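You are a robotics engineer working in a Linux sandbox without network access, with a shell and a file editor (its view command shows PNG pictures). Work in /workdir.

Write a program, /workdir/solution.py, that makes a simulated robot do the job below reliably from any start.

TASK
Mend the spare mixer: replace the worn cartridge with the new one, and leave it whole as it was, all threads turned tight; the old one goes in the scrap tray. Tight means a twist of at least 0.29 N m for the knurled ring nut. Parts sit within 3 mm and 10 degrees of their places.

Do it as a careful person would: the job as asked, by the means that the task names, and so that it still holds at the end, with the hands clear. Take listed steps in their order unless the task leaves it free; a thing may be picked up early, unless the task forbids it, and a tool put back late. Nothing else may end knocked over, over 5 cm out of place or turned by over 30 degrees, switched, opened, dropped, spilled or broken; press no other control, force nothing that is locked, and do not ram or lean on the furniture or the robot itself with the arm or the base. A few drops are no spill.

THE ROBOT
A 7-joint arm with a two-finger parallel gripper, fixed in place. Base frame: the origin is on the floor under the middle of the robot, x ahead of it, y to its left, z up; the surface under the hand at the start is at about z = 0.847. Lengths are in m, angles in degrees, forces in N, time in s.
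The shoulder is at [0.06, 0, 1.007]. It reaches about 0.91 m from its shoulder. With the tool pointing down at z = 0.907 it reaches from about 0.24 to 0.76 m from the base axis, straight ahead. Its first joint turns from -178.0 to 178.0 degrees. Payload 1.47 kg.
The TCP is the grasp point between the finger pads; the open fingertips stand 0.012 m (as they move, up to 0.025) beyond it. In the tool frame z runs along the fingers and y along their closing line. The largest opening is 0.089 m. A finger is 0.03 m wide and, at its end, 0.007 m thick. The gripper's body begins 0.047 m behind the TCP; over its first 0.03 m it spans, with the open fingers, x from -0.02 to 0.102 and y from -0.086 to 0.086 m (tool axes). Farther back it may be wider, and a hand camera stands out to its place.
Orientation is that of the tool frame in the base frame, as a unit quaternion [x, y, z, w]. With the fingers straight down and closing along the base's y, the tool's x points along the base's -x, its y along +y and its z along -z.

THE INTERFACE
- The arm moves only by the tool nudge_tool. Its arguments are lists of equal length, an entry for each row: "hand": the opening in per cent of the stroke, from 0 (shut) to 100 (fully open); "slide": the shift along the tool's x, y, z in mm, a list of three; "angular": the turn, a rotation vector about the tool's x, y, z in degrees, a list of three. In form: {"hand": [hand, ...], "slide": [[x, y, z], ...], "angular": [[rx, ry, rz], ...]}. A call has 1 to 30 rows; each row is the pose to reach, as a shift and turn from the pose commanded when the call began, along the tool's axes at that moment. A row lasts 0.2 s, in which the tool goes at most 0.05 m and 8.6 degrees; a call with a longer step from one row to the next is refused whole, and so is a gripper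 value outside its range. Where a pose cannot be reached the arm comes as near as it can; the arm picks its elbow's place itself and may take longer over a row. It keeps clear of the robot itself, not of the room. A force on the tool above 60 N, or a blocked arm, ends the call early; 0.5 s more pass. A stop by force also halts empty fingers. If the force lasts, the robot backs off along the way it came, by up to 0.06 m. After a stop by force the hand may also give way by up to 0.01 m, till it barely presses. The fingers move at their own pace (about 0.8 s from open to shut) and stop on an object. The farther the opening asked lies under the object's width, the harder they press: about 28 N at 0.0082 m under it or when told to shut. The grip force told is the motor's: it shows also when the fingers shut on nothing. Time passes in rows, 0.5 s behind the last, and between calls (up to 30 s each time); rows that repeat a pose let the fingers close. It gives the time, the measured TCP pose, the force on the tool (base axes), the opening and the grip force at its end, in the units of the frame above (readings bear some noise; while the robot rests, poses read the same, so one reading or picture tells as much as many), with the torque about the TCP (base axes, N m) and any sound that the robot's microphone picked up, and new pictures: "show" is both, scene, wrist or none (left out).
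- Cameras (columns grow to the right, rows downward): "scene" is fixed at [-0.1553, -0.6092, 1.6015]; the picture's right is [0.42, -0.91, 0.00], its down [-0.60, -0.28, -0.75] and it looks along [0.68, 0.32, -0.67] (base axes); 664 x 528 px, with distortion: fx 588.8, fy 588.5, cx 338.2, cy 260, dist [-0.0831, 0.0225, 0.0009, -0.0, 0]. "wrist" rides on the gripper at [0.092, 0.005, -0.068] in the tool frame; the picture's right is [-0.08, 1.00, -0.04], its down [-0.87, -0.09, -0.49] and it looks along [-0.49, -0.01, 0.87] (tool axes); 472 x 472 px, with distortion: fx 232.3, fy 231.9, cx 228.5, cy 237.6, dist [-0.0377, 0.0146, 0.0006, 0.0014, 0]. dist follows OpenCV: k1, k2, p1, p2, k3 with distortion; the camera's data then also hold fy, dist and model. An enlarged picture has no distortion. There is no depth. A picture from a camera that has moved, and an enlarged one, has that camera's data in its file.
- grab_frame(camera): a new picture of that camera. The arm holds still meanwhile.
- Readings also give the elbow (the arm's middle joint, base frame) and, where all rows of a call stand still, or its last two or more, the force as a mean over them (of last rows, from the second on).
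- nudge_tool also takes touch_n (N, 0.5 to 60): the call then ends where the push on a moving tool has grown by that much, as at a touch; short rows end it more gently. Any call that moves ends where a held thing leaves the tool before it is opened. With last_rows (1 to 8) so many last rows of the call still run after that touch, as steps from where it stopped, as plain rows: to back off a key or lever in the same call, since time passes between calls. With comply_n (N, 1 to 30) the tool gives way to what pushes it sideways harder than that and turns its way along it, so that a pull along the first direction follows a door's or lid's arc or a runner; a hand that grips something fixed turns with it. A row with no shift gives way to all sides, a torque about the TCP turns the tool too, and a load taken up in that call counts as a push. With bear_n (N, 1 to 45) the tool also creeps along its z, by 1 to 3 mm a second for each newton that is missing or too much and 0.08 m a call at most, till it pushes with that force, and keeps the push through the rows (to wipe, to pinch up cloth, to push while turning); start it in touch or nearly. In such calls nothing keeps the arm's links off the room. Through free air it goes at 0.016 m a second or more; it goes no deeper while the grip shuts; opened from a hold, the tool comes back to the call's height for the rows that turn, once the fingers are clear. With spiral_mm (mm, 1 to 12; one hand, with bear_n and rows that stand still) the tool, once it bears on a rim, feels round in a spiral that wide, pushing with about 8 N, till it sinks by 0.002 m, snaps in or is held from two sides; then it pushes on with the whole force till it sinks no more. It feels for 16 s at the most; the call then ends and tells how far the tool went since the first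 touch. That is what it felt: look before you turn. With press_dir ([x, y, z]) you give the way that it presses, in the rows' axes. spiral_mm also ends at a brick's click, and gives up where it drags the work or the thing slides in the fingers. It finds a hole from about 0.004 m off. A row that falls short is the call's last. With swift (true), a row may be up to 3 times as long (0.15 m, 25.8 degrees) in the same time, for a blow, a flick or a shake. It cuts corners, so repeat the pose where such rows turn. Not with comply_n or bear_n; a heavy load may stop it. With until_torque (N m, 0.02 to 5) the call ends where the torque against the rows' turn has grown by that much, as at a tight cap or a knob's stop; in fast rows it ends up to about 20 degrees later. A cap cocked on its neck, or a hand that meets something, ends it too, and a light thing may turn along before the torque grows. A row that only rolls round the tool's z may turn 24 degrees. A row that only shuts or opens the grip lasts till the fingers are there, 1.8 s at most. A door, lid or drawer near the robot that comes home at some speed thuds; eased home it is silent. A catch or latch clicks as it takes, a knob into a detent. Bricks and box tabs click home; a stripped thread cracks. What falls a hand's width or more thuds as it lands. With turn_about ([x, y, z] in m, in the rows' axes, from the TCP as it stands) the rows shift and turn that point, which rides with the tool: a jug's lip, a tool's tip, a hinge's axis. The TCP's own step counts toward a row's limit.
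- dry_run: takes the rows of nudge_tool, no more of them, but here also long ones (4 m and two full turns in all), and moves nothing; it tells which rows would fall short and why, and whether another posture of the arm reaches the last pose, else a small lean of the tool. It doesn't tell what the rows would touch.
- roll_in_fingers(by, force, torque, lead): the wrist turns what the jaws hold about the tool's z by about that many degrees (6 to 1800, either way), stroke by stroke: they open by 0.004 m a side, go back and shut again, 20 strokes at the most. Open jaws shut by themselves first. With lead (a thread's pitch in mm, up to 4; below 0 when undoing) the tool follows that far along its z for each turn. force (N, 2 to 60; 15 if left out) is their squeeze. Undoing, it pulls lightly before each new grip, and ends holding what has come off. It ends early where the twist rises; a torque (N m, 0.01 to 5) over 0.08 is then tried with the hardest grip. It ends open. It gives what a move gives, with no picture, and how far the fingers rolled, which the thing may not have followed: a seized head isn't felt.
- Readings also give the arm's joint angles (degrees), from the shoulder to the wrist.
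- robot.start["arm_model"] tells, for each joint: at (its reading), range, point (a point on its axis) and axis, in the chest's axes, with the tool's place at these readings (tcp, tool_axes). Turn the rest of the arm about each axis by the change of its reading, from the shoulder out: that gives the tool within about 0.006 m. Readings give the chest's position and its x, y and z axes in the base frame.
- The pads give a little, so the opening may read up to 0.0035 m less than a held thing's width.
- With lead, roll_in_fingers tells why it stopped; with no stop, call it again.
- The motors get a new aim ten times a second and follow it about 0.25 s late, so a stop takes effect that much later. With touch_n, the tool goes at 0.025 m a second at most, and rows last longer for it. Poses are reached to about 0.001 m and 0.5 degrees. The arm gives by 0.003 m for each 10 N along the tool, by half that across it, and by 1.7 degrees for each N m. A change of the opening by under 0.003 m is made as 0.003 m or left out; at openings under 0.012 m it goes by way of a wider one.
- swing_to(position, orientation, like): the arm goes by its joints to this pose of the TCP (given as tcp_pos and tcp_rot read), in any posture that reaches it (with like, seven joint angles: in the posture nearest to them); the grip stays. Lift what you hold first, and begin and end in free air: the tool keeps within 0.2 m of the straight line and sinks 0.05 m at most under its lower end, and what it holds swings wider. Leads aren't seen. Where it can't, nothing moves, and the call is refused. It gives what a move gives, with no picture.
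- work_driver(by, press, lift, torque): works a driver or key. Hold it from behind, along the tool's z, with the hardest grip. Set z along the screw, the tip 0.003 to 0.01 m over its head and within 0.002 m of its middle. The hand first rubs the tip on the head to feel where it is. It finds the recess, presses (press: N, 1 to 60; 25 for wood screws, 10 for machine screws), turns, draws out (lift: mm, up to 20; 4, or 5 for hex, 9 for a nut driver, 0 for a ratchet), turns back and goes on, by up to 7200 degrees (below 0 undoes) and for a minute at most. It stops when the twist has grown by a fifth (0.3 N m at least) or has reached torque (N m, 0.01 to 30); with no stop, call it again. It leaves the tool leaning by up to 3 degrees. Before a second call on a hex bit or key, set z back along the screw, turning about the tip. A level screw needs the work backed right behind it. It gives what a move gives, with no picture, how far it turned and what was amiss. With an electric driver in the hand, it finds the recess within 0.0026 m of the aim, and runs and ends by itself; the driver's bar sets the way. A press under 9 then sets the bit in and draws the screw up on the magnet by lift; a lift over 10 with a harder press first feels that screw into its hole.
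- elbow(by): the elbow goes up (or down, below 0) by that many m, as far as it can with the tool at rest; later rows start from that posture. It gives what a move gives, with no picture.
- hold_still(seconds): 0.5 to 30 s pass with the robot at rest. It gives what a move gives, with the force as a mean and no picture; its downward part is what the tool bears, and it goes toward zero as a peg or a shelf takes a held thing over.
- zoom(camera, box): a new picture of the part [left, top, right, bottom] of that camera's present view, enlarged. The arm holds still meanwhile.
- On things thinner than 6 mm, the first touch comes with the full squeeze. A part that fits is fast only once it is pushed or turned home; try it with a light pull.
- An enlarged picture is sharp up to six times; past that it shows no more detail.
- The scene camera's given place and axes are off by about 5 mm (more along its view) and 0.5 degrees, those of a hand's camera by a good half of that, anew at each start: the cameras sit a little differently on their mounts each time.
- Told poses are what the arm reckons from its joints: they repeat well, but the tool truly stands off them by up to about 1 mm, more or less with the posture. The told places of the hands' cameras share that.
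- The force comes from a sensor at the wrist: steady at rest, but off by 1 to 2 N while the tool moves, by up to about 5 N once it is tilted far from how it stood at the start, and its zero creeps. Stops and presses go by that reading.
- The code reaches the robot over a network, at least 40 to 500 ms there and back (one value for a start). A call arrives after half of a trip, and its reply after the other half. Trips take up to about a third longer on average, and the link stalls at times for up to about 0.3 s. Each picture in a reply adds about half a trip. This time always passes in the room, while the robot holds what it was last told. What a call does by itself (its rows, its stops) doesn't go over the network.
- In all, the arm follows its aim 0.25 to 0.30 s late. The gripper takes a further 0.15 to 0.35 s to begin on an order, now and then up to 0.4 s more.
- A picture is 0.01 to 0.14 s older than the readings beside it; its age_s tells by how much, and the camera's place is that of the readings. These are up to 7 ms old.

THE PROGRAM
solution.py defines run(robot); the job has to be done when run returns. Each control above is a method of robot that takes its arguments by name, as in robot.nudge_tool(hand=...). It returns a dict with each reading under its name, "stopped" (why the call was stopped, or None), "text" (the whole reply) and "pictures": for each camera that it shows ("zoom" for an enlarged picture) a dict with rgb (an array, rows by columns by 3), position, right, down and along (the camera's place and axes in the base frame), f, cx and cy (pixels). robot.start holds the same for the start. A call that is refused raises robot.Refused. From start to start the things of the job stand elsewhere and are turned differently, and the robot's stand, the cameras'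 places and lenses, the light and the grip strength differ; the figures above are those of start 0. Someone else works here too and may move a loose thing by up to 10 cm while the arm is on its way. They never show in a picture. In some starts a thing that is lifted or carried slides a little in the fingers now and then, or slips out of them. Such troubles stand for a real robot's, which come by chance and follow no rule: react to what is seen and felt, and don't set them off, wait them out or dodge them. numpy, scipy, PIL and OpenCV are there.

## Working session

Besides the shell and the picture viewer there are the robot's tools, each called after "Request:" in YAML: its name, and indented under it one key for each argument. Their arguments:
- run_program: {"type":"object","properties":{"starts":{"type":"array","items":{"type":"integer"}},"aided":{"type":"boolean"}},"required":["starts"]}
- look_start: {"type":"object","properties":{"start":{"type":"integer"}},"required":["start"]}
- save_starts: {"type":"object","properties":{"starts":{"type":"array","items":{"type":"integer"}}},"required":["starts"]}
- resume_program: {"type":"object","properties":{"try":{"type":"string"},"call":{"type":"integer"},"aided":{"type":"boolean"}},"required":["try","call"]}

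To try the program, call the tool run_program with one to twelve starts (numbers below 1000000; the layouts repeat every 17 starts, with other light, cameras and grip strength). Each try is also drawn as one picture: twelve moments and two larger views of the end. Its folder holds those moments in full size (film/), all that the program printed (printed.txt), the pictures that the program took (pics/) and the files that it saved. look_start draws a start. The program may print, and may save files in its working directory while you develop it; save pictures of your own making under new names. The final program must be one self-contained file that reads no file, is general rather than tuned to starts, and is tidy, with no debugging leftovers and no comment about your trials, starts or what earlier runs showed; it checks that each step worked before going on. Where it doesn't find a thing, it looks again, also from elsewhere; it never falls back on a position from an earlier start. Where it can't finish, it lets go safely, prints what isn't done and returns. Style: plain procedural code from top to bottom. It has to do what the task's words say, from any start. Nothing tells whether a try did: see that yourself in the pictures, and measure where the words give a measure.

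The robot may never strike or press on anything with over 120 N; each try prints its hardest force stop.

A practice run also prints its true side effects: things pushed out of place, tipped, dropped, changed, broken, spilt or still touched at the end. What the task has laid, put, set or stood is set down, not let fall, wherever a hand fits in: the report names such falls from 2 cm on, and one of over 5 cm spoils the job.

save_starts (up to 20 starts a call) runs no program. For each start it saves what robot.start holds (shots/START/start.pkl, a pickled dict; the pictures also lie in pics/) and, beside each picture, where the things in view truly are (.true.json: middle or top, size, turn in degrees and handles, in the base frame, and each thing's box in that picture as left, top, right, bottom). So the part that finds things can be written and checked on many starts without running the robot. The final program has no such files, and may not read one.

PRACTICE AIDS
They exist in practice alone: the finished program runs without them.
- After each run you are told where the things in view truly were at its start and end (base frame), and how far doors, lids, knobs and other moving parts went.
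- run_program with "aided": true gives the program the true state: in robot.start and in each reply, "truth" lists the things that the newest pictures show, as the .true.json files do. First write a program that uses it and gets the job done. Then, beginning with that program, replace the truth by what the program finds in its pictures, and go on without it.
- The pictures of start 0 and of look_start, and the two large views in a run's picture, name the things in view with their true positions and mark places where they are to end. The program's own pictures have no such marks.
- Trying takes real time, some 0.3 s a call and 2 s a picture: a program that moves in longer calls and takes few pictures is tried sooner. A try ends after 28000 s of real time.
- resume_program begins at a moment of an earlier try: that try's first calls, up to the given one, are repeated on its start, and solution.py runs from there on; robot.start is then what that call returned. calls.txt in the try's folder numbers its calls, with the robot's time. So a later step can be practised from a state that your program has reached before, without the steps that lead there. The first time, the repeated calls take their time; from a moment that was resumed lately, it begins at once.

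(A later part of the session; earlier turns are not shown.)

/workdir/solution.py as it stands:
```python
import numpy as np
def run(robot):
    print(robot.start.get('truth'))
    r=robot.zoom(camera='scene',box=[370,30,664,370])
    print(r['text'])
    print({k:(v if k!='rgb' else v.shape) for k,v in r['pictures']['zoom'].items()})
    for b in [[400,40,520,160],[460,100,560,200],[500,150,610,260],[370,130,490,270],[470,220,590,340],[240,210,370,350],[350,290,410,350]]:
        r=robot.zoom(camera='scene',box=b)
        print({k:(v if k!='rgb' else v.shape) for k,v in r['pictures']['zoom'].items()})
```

Request:
run_program:
  starts: [13]
  aided: true

```text
start 13: the program ran to its end; ended at 1 s after 8 calls; force stops 0; side effects: none; picture: runs/002_start13/film.png
truly, at the start (base frame, m): new cartridge middle [0.149, -0.604, 0.798], turned 136.0 degrees; chrome shroud middle [0.232, -0.515, 0.868], turned -168.0 degrees; mixer lever middle [0.226, -0.489, 0.902], turned -168.0 degrees; scrap tray top [0.03, -0.629, 0.772], turned 148.0 degrees; mini lotion middle [0.086, -0.398, 0.816], turned 8.0 degrees
truly, at the end (base frame, m): new cartridge middle [0.149, -0.604, 0.798], turned 136.0 degrees; chrome shroud middle [0.232, -0.515, 0.868], turned -168.0 degrees; mixer lever middle [0.226, -0.489, 0.902], turned -168.0 degrees; scrap tray top [0.03, -0.629, 0.772], turned 148.0 degrees; mini lotion middle [0.086, -0.398, 0.816], turned 8.0 degrees
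mixer lever', 'centre': [0.226, -0.489, 0.902], 'size': [0.041, 0.095, 0.033], 'yaw': -168.0, 'tilt': 0, 'foot_top_z': [0.886, 0.919]}, {'name': 'scrap tray', 'top': [0.03, -0.629, 0.772], 'size': [0.116, 0.128], 'yaw': 148.0}, {'name': 'mini lotion', 'centre': [0.086, -0.398, 0.816], 'size': [0.041, 0.041, 0.094], 'yaw': 8.0, 'tilt': 0, 'foot_top_z': [0.768, 0.863]}]
1.50 times; it has an f, cx and cy of its own
{'position': array([-0.3117, -0.4442,  1.6111]), 'right': array([-0.1472, -0.9891,  0.    ]), 'down': array([-0.8017,  0.1193, -0.5857]), 'along': array([ 0.5793, -0.0862, -0.8105]), 'f': 926.2, 'cx': 130.1, 'cy': 358.4, 'age_s': 0.079, 'rgb': (524, 664, 3)}
{'position': array([-0.3117, -0.4442,  1.6111]), 'right': array([-0.1472, -0.9891,  0.    ]), 'down': array([-0.8017,  0.1193, -0.5857]), 'along': array([ 0.5793, -0.0862, -0.8105]), 'f': 2631.7, 'cx': -262.6, 'cy': 960.2, 'age_s': 0.083, 'rgb': (524, 664, 3)}
{'position': array([-0.3117, -0.4442,  1.6111]), 'right': array([-0.1472, -0.9891,  0.    ]), 'down': array([-0.8017,  0.1193, -0.5857]), 'along': array([ 0.5793, -0.0862, -0.8105]), 'f': 3173.0, 'cx': -643.3, 'cy': 844.7, 'age_s': 0.096, 'rgb': (524, 664, 3)}
{'position': array([-0.3117, -0.4442,  1.6111]), 'right': array([-0.1472, -0.9891,  0.    ]), 'down': array([-0.8017,  0.1193, -0.5857]), 'along': array([ 0.5793, -0.0862, -0.8105]), 'f': 2895.8, 'cx': -773.4, 'cy': 534.7, 'age_s': 0.077, 'rgb': (524, 664, 3)}
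{'position': array([-0.3117, -0.4442,  1.6111]), 'right': array([-0.1472, -0.9891,  0.    ]), 'down': array([-0.8017,  0.1193, -0.5857]), 'along': array([ 0.5793, -0.0862, -0.8105]), 'f': 2298.7, 'cx': -71.9, 'cy': 495.4, 'age_s': 0.09, 'rgb': (524, 664, 3)}
{'position': array([-0.3117, -0.4442,  1.6111]), 'right': array([-0.1472, -0.9891,  0.    ]), 'down': array([-0.8017,  0.1193, -0.5857]), 'along': array([ 0.5793, -0.0862, -0.8105]), 'f': 2663.2, 'cx': -573.5, 'cy': 184.7, 'age_s': 0.07, 'rgb': (524, 664, 3)}
{'position': array([-0.3117, -0.4442,  1.6111]), 'right': array([-0.1472, -0.9891,  0.    ]), 'down': array([-0.8017,  0.1193, -0.5857]), 'along': array([ 0.5793, -0.0862, -0.8105]), 'f': 2310.0, 'cx': 395.7, 'cy': 196.1, 'age_s': 0.074, 'rgb': (524, 664, 3)}
{'position': array([-0.3117, -0.4442,  1.6111]), 'right': array([-0.1472, -0.9891,  0.    ]), 'down': array([-0.8017,  0.1193, -0.5857]), 'along': array([ 0.5793, -0.0862, -0.8105]), 'f': 5383.3, 'cx': -174.1, 'cy': -239.5, 'age_s': 0.087, 'rgb': (524, 664, 3)}
```

```bash
cd /workdir && ls -R runs | head -50 && python3 -c "
from PIL import Image
import glob,numpy as np
fs=sorted(glob.glob('runs/002_start13/pics/*zoom*.png'))
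print(fs)
ims=[np.array(Image.open(f).convert('RGB')) for f in fs]
Image.fromarray(np.vstack([np.hstack(ims[1:4]),np.hstack([ims[4],ims[6],ims[7]])])).save('dev/v.png')
"
```

```text
runs:
002_start13

runs/002_start13:
calls.txt
film
film.png
pics
printed.txt
solution.py

runs/002_start13/film:
00_0s.png
01_0s.png
02_0s.png
03_0s.png
04_0s.png
05_0s.png
06_1s.png
07_1s.png
08_1s.png
09_1s.png
10_1s.png
11_1s.png

runs/002_start13/pics:
000_scene.json
000_scene.png
000_wrist.json
000_wrist.png
001_zoom.json
001_zoom.png
002_zoom.json
002_zoom.png
003_zoom.json
003_zoom.png
004_zoom.json
004_zoom.png
005_zoom.json
005_zoom.png
006_zoom.json
006_zoom.png
007_zoom.json
007_zoom.png
008_zoom.json
008_zoom.png
['runs/002_start13/pics/001_zoom.png', 'runs/002_start13/pics/002_zoom.png', 'runs/002_start13/pics/003_zoom.png', 'runs/002_start13/pics/004_zoom.png', 'runs/002_start13/pics/005_zoom.png', 'runs/002_start13/pics/006_zoom.png', 'runs/002_start13/pics/007_zoom.png', 'runs/002_start13/pics/008_zoom.png']
```

View /workdir/dev/v.png

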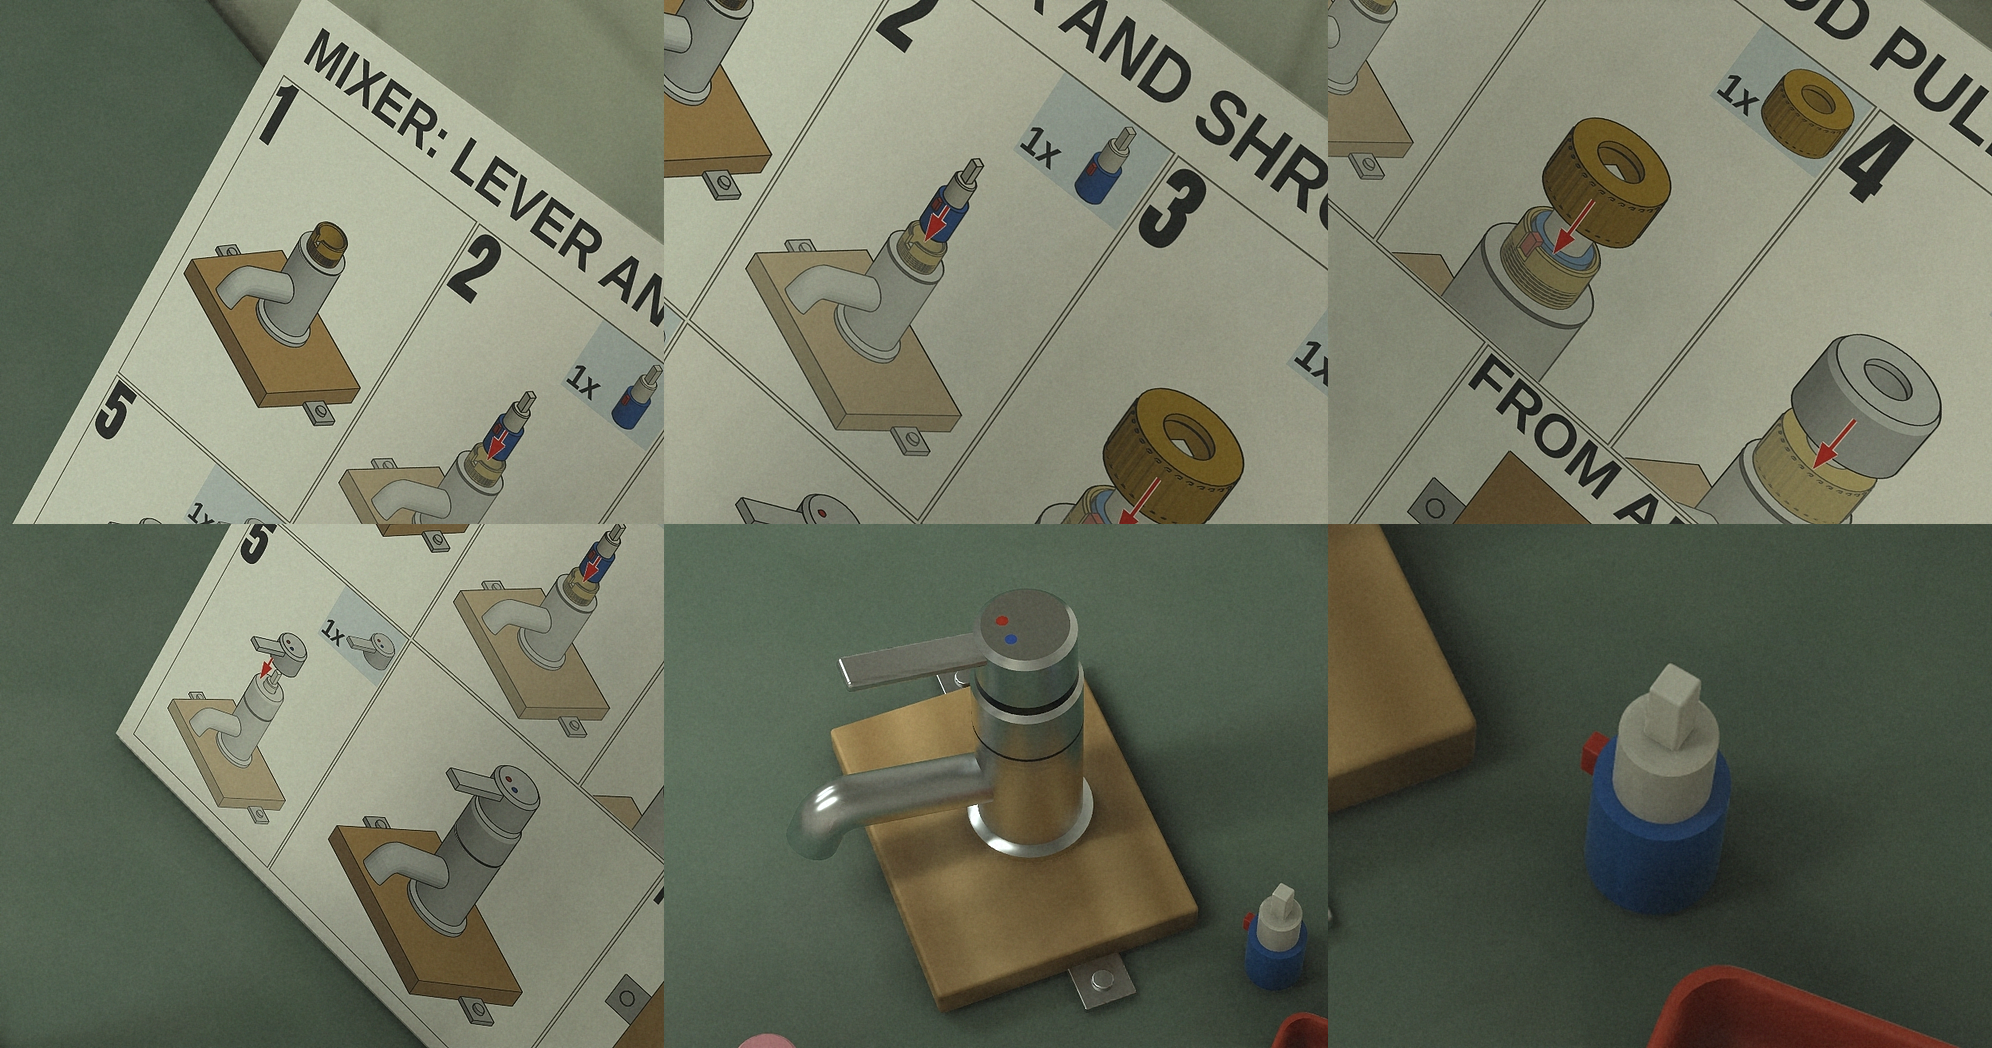

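```bash
cd /workdir && cat > dev/lib0.py <<'E'
import numpy as np, cv2, pickle
from scipy.spatial.transform import Rotation as Rot
S={'last':None,'hand':100.0}
def pose():
    r=S['last']; return np.array(r['tcp_pos'],float), Rot.from_quat(r['tcp_rot']).as_matrix()
def down(yaw):
    a=np.radians(yaw); c,s=np.cos(a),np.sin(a)
    return np.array([[c,s,0],[s,-c,0],[0,0,-1.0]])
def yaw_now():
    R=pose()[1]; return np.degrees(np.arctan2(R[1,0],R[0,0]))
def log(tag,r=None):
    r=r or S['last']
    R=Rot.from_quat(r['tcp_rot']).as_matrix()
    extra=[l for l in r['text'].split('\n') if l.split(':')[0] not in ('t','tcp_pos','tcp_rot','force','moment','finger_gap','grasp_force','joint angles','elbow','chest position','chest axes')]
    print(f"{tag:14s} t{r['t']:.1f} p{r['tcp_pos']} yaw{np.degrees(np.arctan2(R[1,0],R[0,0])):.1f} tilt{np.degrees(R[0,2]):.1f},{np.degrees(R[1,2]):.1f} F{r['force']} M{r['moment']} gap{r['finger_gap']} g{r['grasp_force']} q7 {r['joint angles'][6]}",r['stopped'] or '',' | '.join(extra))
def rows(robot,slide,ang=None,hand=None,**kw):
    n=len(slide)
    if hand is not None: S['hand']=float(hand)
    if ang is None: ang=np.zeros((n,3))
    S['last']=robot.nudge_tool(hand=[S['hand']]*n,slide=np.asarray(slide,float).tolist(),angular=np.asarray(ang,float).tolist(),**kw)
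    return S['last']
def go(robot,p=None,R=None,step=0.04,turn=8,hand=None,**kw):
    while True:
        p0,R0=pose()
        d=np.zeros(3) if p is None else R0.T@(np.asarray(p)-p0)
        w=np.zeros(3) if R is None else Rot.from_matrix(R0.T@R).as_rotvec(degrees=True)
        n=max(1,int(np.ceil(max(np.linalg.norm(d)/step,np.linalg.norm(w)/turn))))
        k=np.arange(1,min(n,30)+1)[:,None]/n
        r=rows(robot,k*d*1000,k*w,hand,**kw)
        if n<=30 or r['stopped']: return r
def grip(robot,hand):
    return rows(robot,np.zeros((1,3)),hand=hand)
def still(robot,n=3,**kw):
    return rows(robot,np.zeros((n,3)),**kw)
def project(pic,P):
    P=np.asarray(P,float)-pic['position']
    z=P@pic['along']; x=P@pic['right']/z; y=P@pic['down']/z
    if 'dist' in pic:
        k1,k2,p1,p2,k3=pic['dist']; r2=x*x+y*y; g=1+r2*(k1+r2*(k2+r2*k3))
        x,y=x*g+2*p1*x*y+p2*(r2+2*x*x),y*g+p1*(r2+2*y*y)+2*p2*x*y
    return np.stack([pic['f']*x+pic['cx'],pic.get('fy',pic['f'])*y+pic['cy']],-1)
def init(robot):
    S['last']=robot.start
    w=robot.start.get('pictures',{}).get('wrist') or robot.grab_frame(camera='wrist')['pictures']['wrist']
    S['scene']=robot.start.get('pictures',{}).get('scene') or robot.grab_frame(camera='scene')['pictures']['scene']
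    p,R=pose()
    S['cam']=dict(w,position=R.T@(w['position']-p),right=R.T@w['right'],down=R.T@w['down'],along=R.T@w['along'])
    S['hand']=100.0 if robot.start['grasp_force']<1 else 0.0
def wrist():
    p,R=pose(); c=S['cam']
    return dict(c,position=p+R@c['position'],right=R@c['right'],down=R@c['down'],along=R@c['along'])
def zoom(robot,cam,P,rad):
    pic=wrist() if cam=='wrist' else S['scene']
    u,v=project(pic,P); h,w=pic['rgb'].shape[:2]
    r=rad*pic['f']/((np.asarray(P)-pic['position'])@pic['along'])
    r=min(r,h/2-1)
    u=np.clip(u,r,w-r);v=np.clip(v,r,h-r)
    z=robot.zoom(camera=cam,box=[int(u-r),int(v-r),int(u+r),int(v+r)])
    S['truth']=z.get('truth')
    return z['pictures']['zoom']
def truth(robot,cam='scene'):
    r=robot.grab_frame(camera=cam)
    return {t['name']:t for t in r['truth']}
def swing(robot,p,R,like=None):
    kw={} if like is None else {'like':list(like)}
    S['last']=robot.swing_to(position=list(map(float,p)),orientation=Rot.from_matrix(R).as_quat().tolist(),**kw)
    return S['last']
E
cat > dev/e1.py <<'E'
def run(robot):
    init(robot)
    T={t['name']:t for t in robot.start['truth']}
    print(T)
    ax=np.array(T['chrome shroud']['centre'][:2]); top=T['mixer lever']['foot_top_z'][1]
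    table=T['new cartridge']['foot_top_z'][0]
    hd=T['mixer lever']['yaw']-90
    az=np.degrees(np.arctan2(ax[1],ax[0]-0.06))
    swing(robot,[*ax,top+0.15],down(hd+180),[az,0,0,90,0,90,0]); log('swing'); print(S['last']['text'])
    go(robot,[*ax,top+0.05],down(hd+180),show='both'); log('above')
    go(robot,[*ax,top+0.05],down(hd+180)); log('above')
    zoom(robot,'wrist',[*ax,top],0.05)
    grip(robot,75); log('open75')
    go(robot,[*ax,top-0.012],down(hd+180),step=0.02); log('at')
    zoom(robot,'scene',[*ax,top],0.08)
    grip(robot,0); log('grip')
    still(robot,show='wrist'); log('still')
    zoom(robot,'scene',[*ax,top],0.08)
    for i in range(10):
        rows(robot,[[0,0,-1.5],[0,0,-3]]); log('pull')
    rows(robot,[[0,0,-10],[0,0,-20]],show='both'); log('up')
    print(S['last']['truth'])
    zoom(robot,'scene',[*ax,top],0.08)
    a=np.radians(hd-60)
    spot=ax+0.13*np.array([np.cos(a),np.sin(a)])
    go(robot,[*spot,top+0.04]); log('over')
    go(robot,[*spot,table+0.04]); log('low')
    go(robot,[*spot,table+0.015],step=0.002,touch_n=3); log('touch')
    zoom(robot,'scene',[*spot,table+0.02],0.08)
    grip(robot,75); log('open')
    go(robot,[*spot,top+0.04],show='both'); log('over')
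    print(S['last']['truth'])
    st=T['chrome shroud']['foot_top_z'][1]
    go(robot,[*ax,top+0.04],down(hd+180)); log('over')
    zoom(robot,'wrist',[*ax,st],0.04)
    go(robot,[*ax,st-0.002],down(hd+180),step=0.02); log('at')
    grip(robot,0); log('grip')
    still(robot,show='wrist'); log('still')
    zoom(robot,'scene',[*ax,st],0.08)
    for i in range(10):
        rows(robot,[[0,0,-1.5],[0,0,-3]]); log('pull')
    rows(robot,[[0,0,-10],[0,0,-20],[0,0,-30],[0,0,-40]],show='both'); log('up')
    print(S['last']['truth'])
    zoom(robot,'scene',[*ax,st],0.08)
    a=np.radians(hd-60)
    spot=ax+0.22*np.array([np.cos(a),np.sin(a)])
    go(robot,[*spot,top+0.04]); log('over')
    go(robot,[*spot,table+0.04]); log('low')
    go(robot,[*spot,table+0.015],step=0.002,touch_n=3); log('touch')
    zoom(robot,'scene',[*spot,table+0.02],0.08)
    grip(robot,75); log('open')
    go(robot,[*spot,top+0.04],show='both'); log('over')
    go(robot,[*ax,top+0.02],down(hd+180),show='both'); log('over')
    print(S['last']['truth'])
    zoom(robot,'wrist',[*ax,st],0.04)
E
cat dev/lib0.py dev/e1.py > solution.py
```

```text
(no output)
```

Request:
run_program:
  starts: [0]
  aided: true

```text
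start 0: the program ran to its end; ended at 64 s after 54 calls; force stops 0; side effects: none; picture: runs/003_start0/film.png
truly, at the start (base frame, m): new cartridge middle [0.296, -0.338, 0.879], turned 178.0 degrees; chrome shroud middle [0.491, -0.304, 0.953], turned -134.0 degrees; mixer lever middle [0.471, -0.284, 0.989], turned -134.0 degrees; scrap tray top [0.362, -0.493, 0.852], turned -146.0 degrees; deodorant can middle [0.312, -0.24, 0.933], turned -88.0 degrees; plaster box middle [0.648, -0.164, 0.908], turned 58.0 degrees
truly, at the end (base frame, m): new cartridge middle [0.296, -0.338, 0.879], turned 178.0 degrees; knurled ring nut middle [0.491, -0.304, 0.952], turned -132.0 degrees; chrome shroud middle [0.545, -0.092, 0.862], turned -134.0 degrees; mixer lever middle [0.503, -0.158, 0.865], turned -134.0 degrees; worn cartridge middle [0.491, -0.303, 0.96], turned -134.0 degrees; scrap tray top [0.362, -0.493, 0.852], turned -146.0 degrees; deodorant can middle [0.312, -0.24, 0.933], turned -88.0 degrees; plaster box middle [0.648, -0.164, 0.908], turned 58.0 degrees; scrap tray middle [0.362, -0.493, 0.86], turned -146.0 degrees; leaflet middle [0.667, -0.565, 0.99], turned -116.0 degrees; mini conditioner middle [0.145, -0.388, 0.894], turned -132.0 degrees
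: the force on the tool changed by as much as was asked; the commanded pose now lies on the row's line, as far along as the tool got joints allow a turn about the tool's z of: [140.0, -210.0] | stopped in row 9: the force on the tool changed by as much as was asked; the commanded pose now lies on the row's line, as far along as the tool got
open           t59.9 p[0.5443, -0.0911, 0.8739] yaw-43.9 tilt-0.2,-0.2 F[0.1, 0.1, 0.1] M[0.01, 0.02, 0.0] gap0.0669 g0.0 q7 34.1  mean force: [0.14, 0.02, 0.14] | joints allow a turn about the tool's z of: [140.0, -210.0]
over           t61.5 p[0.5438, -0.0906, 1.0469] yaw-43.9 tilt-0.2,-0.2 F[0.1, 0.0, -0.4] M[0.0, 0.0, 0.0] gap0.0669 g0.0 q7 33.5  joints allow a turn about the tool's z of: [140.0, -200.0]
over           t63.4 p[0.4914, -0.3041, 1.0274] yaw-43.8 tilt-0.1,0.0 F[0.2, 0.1, 0.1] M[-0.02, 0.02, 0.0] gap0.0669 g0.1 q7 7.6  joints allow a turn about the tool's z of: [170.0, -180.0]
[{'name': 'new cartridge', 'centre': [0.296, -0.338, 0.879], 'size': [0.025, 0.029, 0.064], 'yaw': 178.0, 'tilt': 0, 'foot_top_z': [0.847, 0.911]}, {'name': 'knurled ring nut', 'centre': [0.491, -0.304, 0.952], 'size': [0.04, 0.04, 0.021], 'yaw': -132.0, 'tilt': 0, 'foot_top_z': [0.942, 0.963]}, {'name': 'chrome shroud', 'centre': [0.545, -0.092, 0.862], 'size': [0.047, 0.047, 0.028], 'yaw': -134.0, 'tilt': 0, 'foot_top_z': [0.847, 0.876]}, {'name': 'mixer lever', 'centre': [0.503, -0.158, 0.865], 'size': [0.043, 0.1, 0.035], 'yaw': -134.0, 'tilt': 0, 'foot_top_z': [0.847, 0.882]}, {'name': 'worn cartridge', 'centre': [0.491, -0.303, 0.96], 'size': [0.025, 0.029, 0.064], 'yaw': -134.0, 'tilt': 1, 'foot_top_z': [0.928, 0.992]}, {'name': 'scrap tray', 'top': [0.362, -0.493, 0.852], 'size': [0.111, 0.124], 'yaw': -146.0}, {'name': 'deodorant can',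 'centre': [0.312, -0.24, 0.933], 'size': [0.049, 0.049, 0.17], 'yaw': -88.0, 'tilt': 0, 'foot_top_z': [0.847, 1.018]}, {'name': 'plaster box', 'centre': [0.648, -0.164, 0.908], 'size': [0.101, 0.021, 0.121], 'yaw': 58.0, 'tilt': 0, 'foot_top_z': [0.847, 0.969]}, {'name': 'scrap tray', 'centre': [0.362, -0.493, 0.86], 'size': [0.117, 0.131, 0.026], 'yaw': -146.0, 'tilt': 0, 'foot_top_z': [0.847, 0.873]}, {'name': 'leaflet', 'centre': [0.667, -0.565, 0.99], 'size': [0.408, 0.194, 0.286], 'yaw': -116.0, 'tilt': 0, 'foot_top_z': [0.847, 1.134]}, {'name': 'mini conditioner', 'centre': [0.145, -0.388, 0.894], 'size': [0.041, 0.041, 0.094], 'yaw': -132.0, 'tilt': 0, 'foot_top_z': [0.847, 0.941]}]
```

```bash
cd /workdir && grep -v "^\[{\|^{" runs/003_start0/printed.txt | sed 's/joints allow a turn.*of: \[[^]]*\]//' | cut -c1-230; cat > dev/mt.py <<'E'
import sys,glob,numpy as np,cv2
from PIL import Image
# usage: mt.py cols size file...
cols=int(sys.argv[1]); size=int(sys.argv[2]); fs=sys.argv[3:]
ims=[]
for f in fs:
    im=np.array(Image.open(f).convert('RGB')); h,w=im.shape[:2]; s=size/max(h,w)
    im=cv2.resize(im,None,fx=s,fy=s,interpolation=cv2.INTER_AREA)
    c=np.zeros((size,size,3),np.uint8); c[:im.shape[0],:im.shape[1]]=im[:size,:size]
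    parts=f.split('/'); cv2.putText(c,(parts[1] if len(parts)>2 else '')+' '+parts[-1][:-4],(4,14),0,0.45,(255,255,0),1)
    ims.append(c)
while len(ims)%cols: ims.append(np.zeros_like(ims[0]))
Image.fromarray(np.vstack([np.hstack(ims[i:i+cols]) for i in range(0,len(ims),cols)])).save('/workdir/dev/v.png')
E
python3 dev/mt.py 3 520 runs/003_start0/pics/*zoom.png; ls runs/003_start0/pics/*.png
```

```text
swing          t4.0 p[0.4913, -0.3048, 1.1574] yaw-44.0 tilt0.0,-0.0 F[0.1, 0.1, 0.2] M[-0.01, 0.0, 0.01] gap0.0889 g0.0 q7 8.4  
t: 4.0
tcp_pos: [0.4913, -0.3048, 1.1574]
tcp_rot: [0.927, -0.375, 0.0, 0.0]
force: [0.1, 0.1, 0.2]
moment: [-0.01, 0.0, 0.01]
finger_gap: 0.0889
grasp_force: 0.0
joint angles: [-33.3, 14.6, -2.5, 67.0, 0.6, 98.4, 8.4]
elbow: [0.1631, -0.07, 1.2769]
chest position: [-0.0001, 0.0001, 1.0071]
chest axes: [[1.0, -0.0001, 0.0], [0.0001, 1.0, 0.0], [0.0, 0.0, 1.0]]
above          t5.2 p[0.4904, -0.3034, 1.0573] yaw-43.9 tilt-0.0,-0.1 F[0.1, -0.1, 0.5] M[0.02, 0.01, 0.01] gap0.0889 g0.0 q7 8.4  
above          t6.1 p[0.491, -0.304, 1.0562] yaw-43.9 tilt-0.0,-0.1 F[0.1, -0.3, -0.1] M[0.05, 0.0, -0.01] gap0.0889 g0.0 q7 8.4  
open75         t7.7 p[0.491, -0.3039, 1.0561] yaw-43.9 tilt-0.0,-0.1 F[0.1, -0.2, 0.0] M[0.03, 0.01, -0.01] gap0.0669 g0.0 q7 8.4  mean force: [0.06, -0.21, 0.02] | 
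at             t9.3 p[0.491, -0.3037, 0.9955] yaw-43.9 tilt-0.0,-0.1 F[0.2, 0.1, 0.2] M[-0.01, 0.03, -0.01] gap0.0669 g0.0 q7 8.4  
grip           t11.4 p[0.4911, -0.3033, 0.9956] yaw-43.9 tilt0.0,-0.0 F[0.2, 0.0, 0.1] M[0.02, 0.03, -0.01] gap0.0422 g27.5 q7 8.4  mean force: [0.19, 0.08, 0.09] | 
still          t12.7 p[0.4911, -0.3033, 0.9956] yaw-43.9 tilt0.0,-0.0 F[0.1, -0.1, 0.1] M[0.02, 0.02, -0.01] gap0.0422 g28.1 q7 8.4  mean force: [0.11, 0.02, 0.09] | 
pull           t14.1 p[0.4912, -0.3033, 0.9956] yaw-43.9 tilt0.0,-0.0 F[1.2, -1.0, -6.2] M[-0.02, -0.07, -0.01] gap0.0422 g28.2 q7 8.4  
pull           t15.1 p[0.4912, -0.3033, 0.9956] yaw-43.9 tilt0.0,-0.0 F[1.7, -1.1, -14.4] M[-0.05, -0.05, -0.01] gap0.0422 g27.9 q7 8.4  
pull           t16.1 p[0.493, -0.3041, 1.0126] yaw-43.9 tilt1.0,-0.6 F[0.0, 0.0, 2.7] M[-0.01, -0.02, -0.01] gap0.0422 g26.9 q7 8.4   | heard: pop
pull           t17.2 p[0.4917, -0.3036, 1.0076] yaw-43.9 tilt0.1,-0.0 F[0.1, -0.1, -1.4] M[0.01, 0.0, -0.01] gap0.0422 g27.9 q7 8.4  
pull           t18.2 p[0.4916, -0.3036, 1.0101] yaw-43.9 tilt0.0,-0.0 F[0.0, 0.0, -1.6] M[0.0, -0.01, -0.01] gap0.0422 g27.8 q7 8.4  
pull           t19.2 p[0.4915, -0.3036, 1.0136] yaw-43.9 tilt0.0,-0.0 F[0.1, -0.1, -1.5] M[0.0, 0.0, -0.01] gap0.0422 g27.6 q7 8.4  
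pull           t20.2 p[0.4916, -0.3035, 1.0162] yaw-43.9 tilt0.0,-0.0 F[0.0, -0.1, -1.3] M[0.01, 0.0, 0.0] gap0.0422 g28.1 q7 8.4  
pull           t21.2 p[0.4915, -0.3034, 1.0191] yaw-43.9 tilt0.0,-0.0 F[0.2, -0.2, -1.5] M[0.02, 0.03, -0.01] gap0.0422 g27.9 q7 8.4  
pull           t22.3 p[0.4915, -0.3033, 1.0222] yaw-43.9 tilt0.0,-0.0 F[0.3, -0.2, -1.1] M[0.03, 0.04, 0.0] gap0.0422 g27.6 q7 8.4  
pull           t23.3 p[0.4915, -0.3034, 1.0249] yaw-43.9 tilt0.0,-0.0 F[0.0, -0.1, -1.5] M[0.01, -0.01, 0.0] gap0.0422 g27.9 q7 8.4  
up             t24.4 p[0.4913, -0.3032, 1.0452] yaw-43.9 tilt0.0,-0.0 F[0.2, -0.1, -1.4] M[0.03, 0.01, 0.0] gap0.0422 g28.0 q7 8.4  
over           t26.1 p[0.5222, -0.1797, 1.0474] yaw-44.2 tilt-0.1,0.1 F[-0.3, -0.7, -1.5] M[0.06, -0.05, -0.01] gap0.0422 g27.9 q7 23.0  
low            t27.8 p[0.5231, -0.1764, 0.8874] yaw-44.0 tilt0.3,0.0 F[0.2, -0.3, -0.8] M[0.04, 0.02, 0.0] gap0.0422 g27.4 q7 23.3  
touch          t30.5 p[0.523, -0.1776, 0.8715] yaw-44.0 tilt-0.1,0.1 F[0.0, 0.2, 0.1] M[-0.03, -0.01, 0.0] gap0.0422 g27.6 q7 23.2 stopped in row 11: the force on the tool changed by as much as was asked; the commanded pose now li
open           t32.1 p[0.5244, -0.1753, 0.871] yaw-43.9 tilt0.2,0.3 F[2.6, 3.1, -1.1] M[0.07, -0.06, -0.03] gap0.0673 g0.1 q7 23.2  mean force: [2.58, 2.37, -1.34] | 
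over           t33.7 p[0.5206, -0.1801, 1.0472] yaw-44.2 tilt0.1,0.1 F[0.0, -0.1, -0.2] M[0.0, -0.01, 0.0] gap0.0669 g0.0 q7 22.7  
over           t35.2 p[0.4925, -0.3037, 1.0472] yaw-44.0 tilt0.1,0.3 F[0.1, 0.2, -0.1] M[-0.04, 0.0, -0.01] gap0.0669 g0.0 q7 8.0  
at             t37.0 p[0.49, -0.3044, 0.9644] yaw-44.0 tilt0.0,-0.0 F[0.0, 0.1, -0.4] M[-0.03, -0.02, -0.01] gap0.0673 g0.1 q7 7.9  
grip           t39.0 p[0.4912, -0.3031, 0.9648] yaw-43.9 tilt0.0,-0.0 F[1.6, 2.5, -0.1] M[0.08, -0.09, 0.01] gap0.0467 g28.0 q7 7.9  mean force: [0.5, 1.62, 0.2] | 
still          t40.2 p[0.4912, -0.3031, 0.9648] yaw-43.9 tilt0.0,-0.0 F[0.5, 2.5, 0.2] M[0.17, -0.27, -0.01] gap0.0467 g27.3 q7 7.9  mean force: [0.71, 2.64, 0.34] | 
pull           t41.5 p[0.4912, -0.3031, 0.9648] yaw-43.9 tilt0.0,-0.0 F[3.5, 2.0, -5.8] M[0.07, -0.15, 0.03] gap0.0467 g28.0 q7 7.8  
pull           t42.5 p[0.4914, -0.304, 0.9721] yaw-43.9 tilt-0.0,-0.1 F[1.2, 2.8, -0.3] M[0.09, -0.01, -0.02] gap0.0467 g27.6 q7 7.9   | heard: pop
pull           t43.5 p[0.4908, -0.3041, 0.9735] yaw-43.8 tilt-0.0,-0.1 F[1.9, 1.6, -1.5] M[0.07, 0.01, -0.01] gap0.0467 g28.2 q7 7.8  
pull           t44.6 p[0.4908, -0.3038, 0.9763] yaw-43.9 tilt0.0,-0.0 F[1.6, 2.4, -1.5] M[0.04, -0.05, -0.02] gap0.0467 g27.0 q7 7.8  
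pull           t45.6 p[0.4908, -0.3038, 0.9795] yaw-43.9 tilt-0.0,-0.1 F[1.1, 1.0, -1.0] M[0.05, 0.02, 0.0] gap0.0467 g27.7 q7 7.9  
pull           t46.7 p[0.4911, -0.304, 0.9824] yaw-43.8 tilt-0.0,-0.1 F[1.9, 1.7, -1.2] M[0.04, -0.05, -0.01] gap0.0467 g27.7 q7 7.9  
pull           t47.7 p[0.4909, -0.3039, 0.9852] yaw-43.9 tilt-0.2,-0.2 F[1.2, 0.9, -1.4] M[0.02, 0.01, 0.01] gap0.0467 g27.4 q7 8.0  
pull           t48.8 p[0.4907, -0.3035, 0.9884] yaw-43.8 tilt-0.0,-0.1 F[1.5, 1.8, -0.9] M[0.05, -0.02, 0.0] gap0.0467 g28.2 q7 7.9  
pull           t49.8 p[0.4899, -0.3047, 0.992] yaw-43.9 tilt-0.2,-0.2 F[0.0, 0.1, -0.5] M[0.0, 0.01, 0.0] gap0.0467 g28.1 q7 7.9  
pull           t50.8 p[0.49, -0.3043, 0.995] yaw-43.9 tilt-0.2,-0.2 F[-0.2, 0.1, -0.5] M[-0.01, -0.03, -0.01] gap0.0467 g27.6 q7 7.9  
up             t52.2 p[0.4906, -0.304, 1.0355] yaw-43.9 tilt-0.2,-0.2 F[0.0, 0.1, -0.4] M[-0.01, -0.01, 0.0] gap0.0467 g28.2 q7 8.0  
over           t54.3 p[0.5441, -0.0899, 1.0467] yaw-43.9 tilt-0.2,-0.2 F[-0.1, -0.1, 0.0] M[0.03, -0.02, 0.0] gap0.0467 g27.7 q7 33.7  
low            t55.9 p[0.5441, -0.0912, 0.8859] yaw-43.9 tilt-0.2,-0.2 F[0.1, 0.0, -0.1] M[0.01, 0.02, 0.0] gap0.0467 g28.1 q7 34.0  
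touch          t58.3 p[0.5442, -0.0912, 0.874] yaw-43.9 tilt-0.2,-0.2 F[0.0, -0.1, 0.6] M[0.04, 0.03, 0.0] gap0.0467 g27.8 q7 34.1 stopped in row 9: the force on the tool changed by as much as was asked; the commanded pose now lie
open           t59.9 p[0.5443, -0.0911, 0.8739] yaw-43.9 tilt-0.2,-0.2 F[0.1, 0.1, 0.1] M[0.01, 0.02, 0.0] gap0.0669 g0.0 q7 34.1  mean force: [0.14, 0.02, 0.14] | 
over           t61.5 p[0.5438, -0.0906, 1.0469] yaw-43.9 tilt-0.2,-0.2 F[0.1, 0.0, -0.4] M[0.0, 0.0, 0.0] gap0.0669 g0.0 q7 33.5  
over           t63.4 p[0.4914, -0.3041, 1.0274] yaw-43.8 tilt-0.1,0.0 F[0.2, 0.1, 0.1] M[-0.02, 0.02, 0.0] gap0.0669 g0.1 q7 7.6  
runs/003_start0/pics/000_scene.png
runs/003_start0/pics/000_wrist.png
runs/003_start0/pics/002_scene.png
runs/003_start0/pics/002_wrist.png
runs/003_start0/pics/004_zoom.png
runs/003_start0/pics/007_zoom.png
runs/003_start0/pics/010_wrist.png
runs/003_start0/pics/011_zoom.png
runs/003_start0/pics/024_scene.png
runs/003_start0/pics/024_wrist.png
runs/003_start0/pics/025_zoom.png
runs/003_start0/pics/030_zoom.png
runs/003_start0/pics/032_scene.png
runs/003_start0/pics/032_wrist.png
runs/003_start0/pics/034_zoom.png
runs/003_start0/pics/038_wrist.png
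runs/003_start0/pics/039_zoom.png
runs/003_start0/pics/052_scene.png
runs/003_start0/pics/052_wrist.png
runs/003_start0/pics/053_zoom.png
runs/003_start0/pics/058_zoom.png
runs/003_start0/pics/060_scene.png
runs/003_start0/pics/060_wrist.png
runs/003_start0/pics/061_scene.png
runs/003_start0/pics/061_wrist.png
runs/003_start0/pics/062_zoom.png
```

View /workdir/dev/v.png

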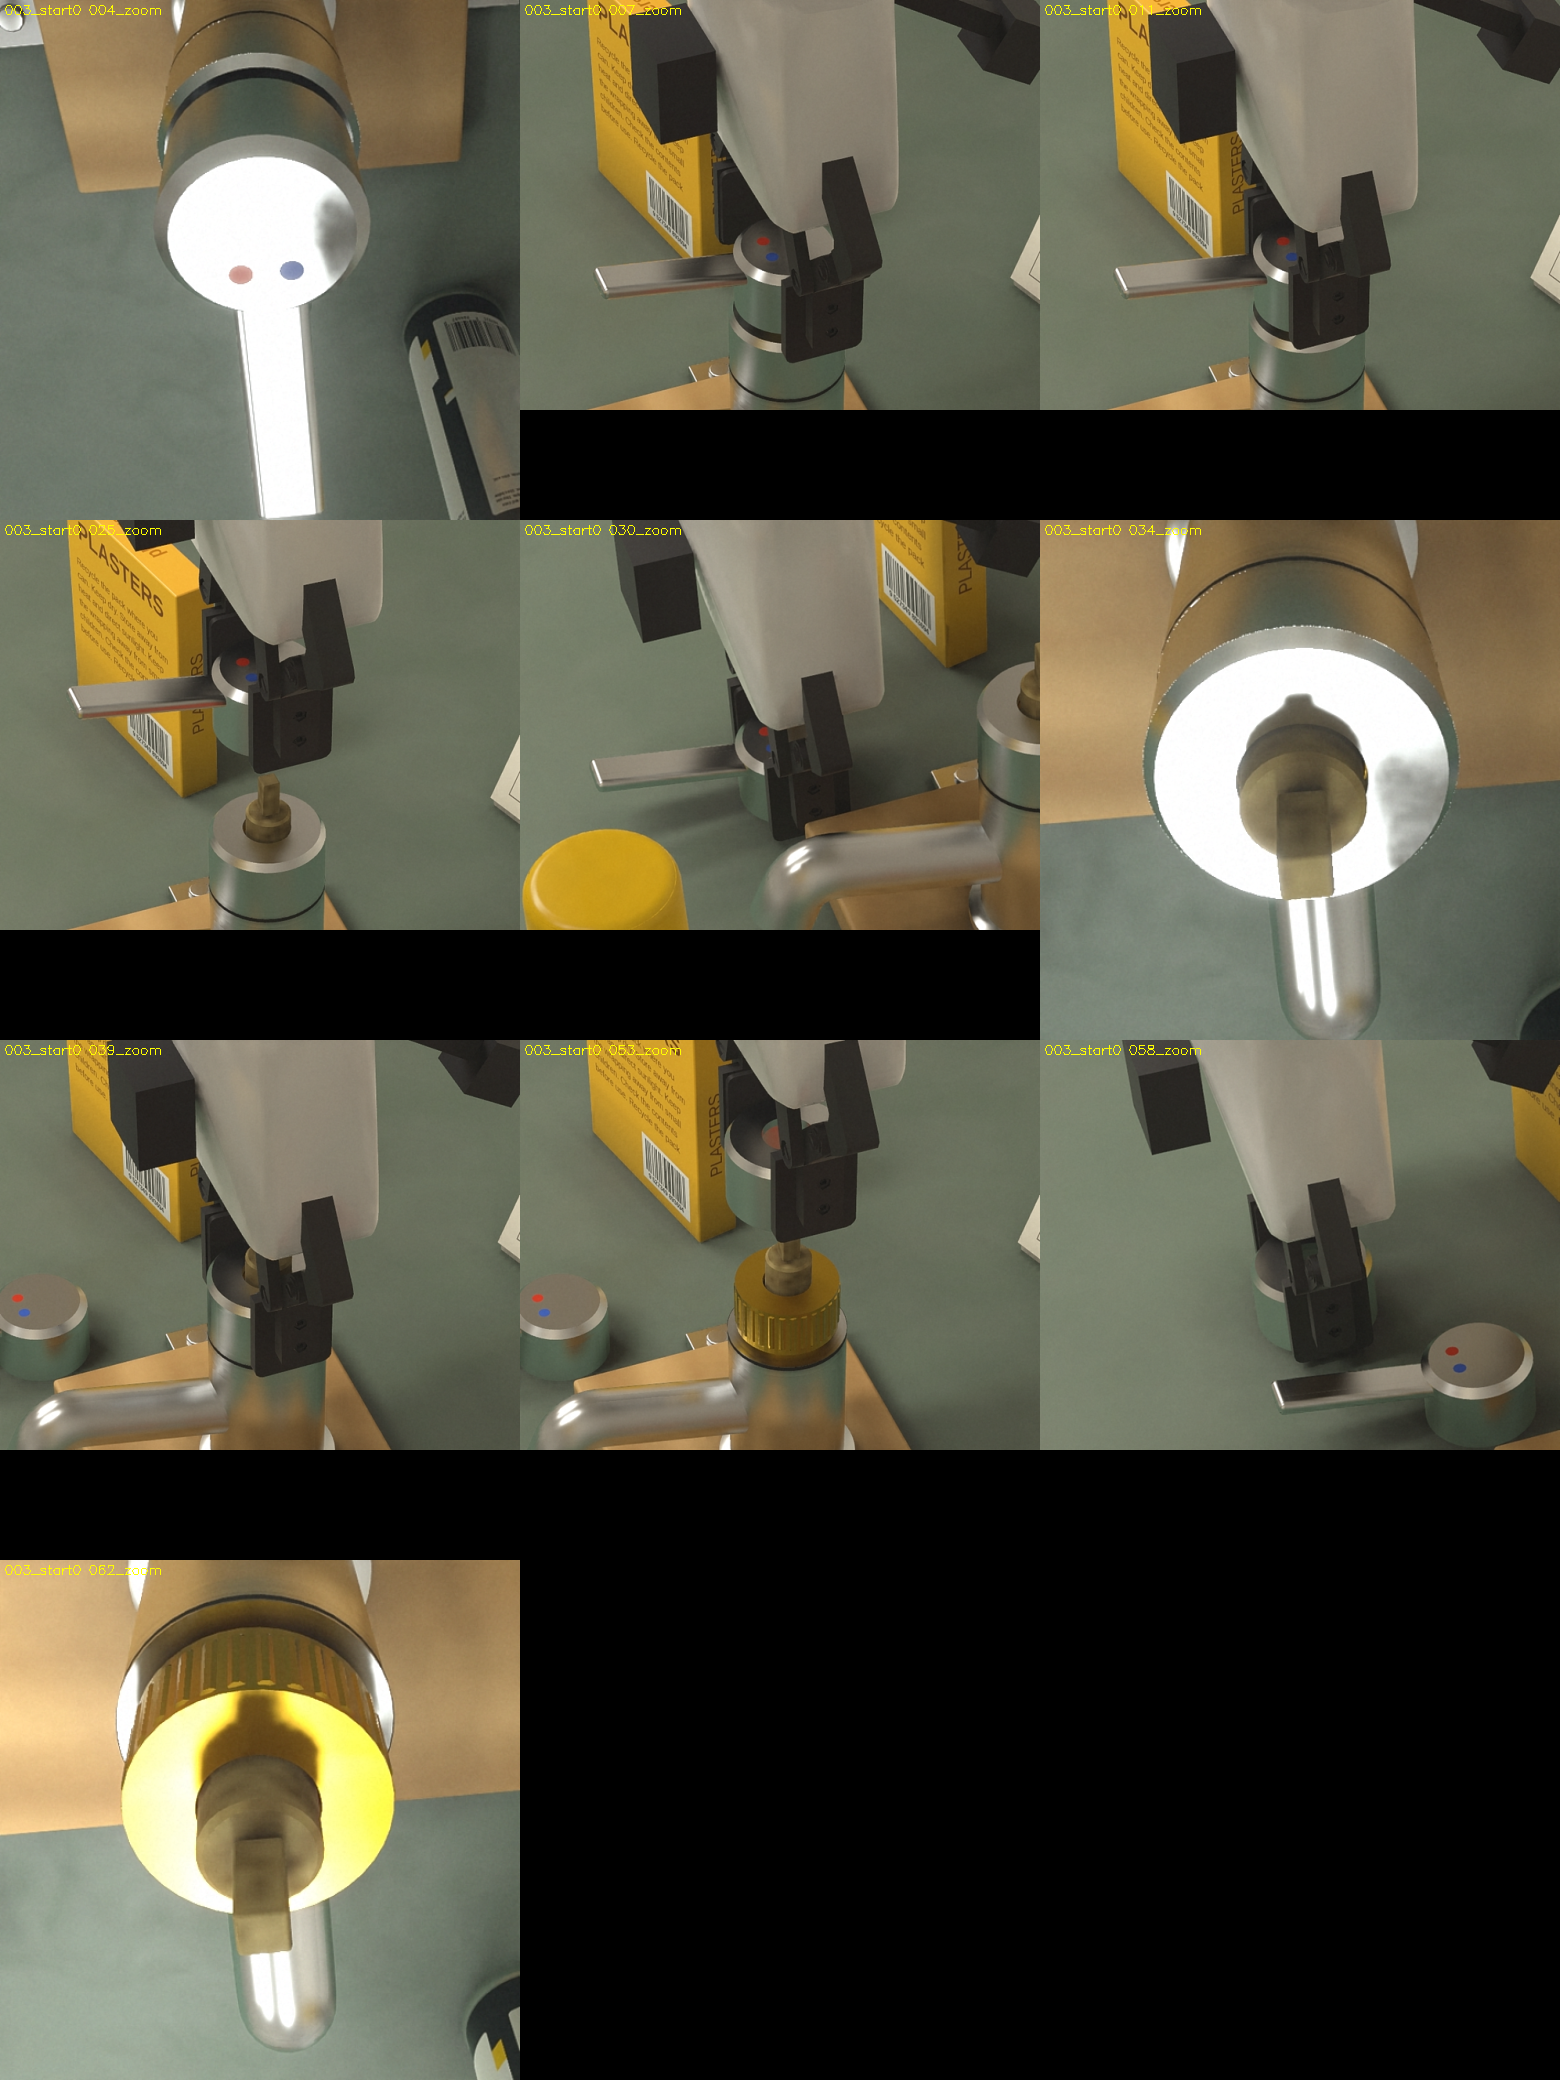

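```bash
cd /workdir && tail -4 runs/003_start0/calls.txt | cut -c1-200; cat > dev/e2.py <<'E'
def tr(robot,names=('knurled ring nut','worn cartridge')):
    T=truth(robot,'wrist')
    for n in names:
        if n in T: print('     ',T[n])
def run(robot):
    init(robot)
    ax=np.array([0.4912,-0.3035])
    go(robot,[*ax,1.0],down(-44-150)); log('over')
    go(robot,[*ax,0.967],down(-44-150),step=0.01); log('at')
    go(robot,[*ax,0.967],down(-44-150),step=0.01); log('at')
    for s in range(4):
        grip(robot,0); log('grip'); still(robot); log('still')
        if s==0:
            for i in range(6):
                rows(robot,np.zeros((2,3)),[[0,0,-0.5],[0,0,-1]]); log('creep')
        for i in range(5):
            rows(robot,np.zeros((4,3)),[[0,0,-15*k] for k in range(1,5)]); log('turn')
            f=S['last']['force'][2]
            rows(robot,[[0,0,-0.3*(f+3)]]*3); log('  adj')
        tr(robot)
        zoom(robot,'wrist',[*ax,0.95],0.04)
        grip(robot,60); log('open')
        rows(robot,np.zeros((15,3)),[[0,0,20*k] for k in range(1,16)]); log('back')
E
cat dev/lib0.py dev/e2.py > solution.py; cat > dev/pr.sh <<'E'
#!/bin/bash
d=$(ls -d /workdir/runs/* | tail -1); [ -n "$1" ] && d=$(ls -d /workdir/runs/$1*)
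echo $d; grep -v "^\[{\|^{" $d/printed.txt | sed "s/joints allow a turn about the tool's z of: \[[^]]*\]//; s/the force on the tool changed by as much as was asked; the commanded pose now lies on the row's line, as far along as the tool got/TOUCH/g" | cut -c1-${2:-260}
E
chmod +x dev/pr.sh
```

```text
51 59.9 s nudge_tool
52 61.5 s nudge_tool
53 63.4 s nudge_tool
54 63.6 s zoom
```

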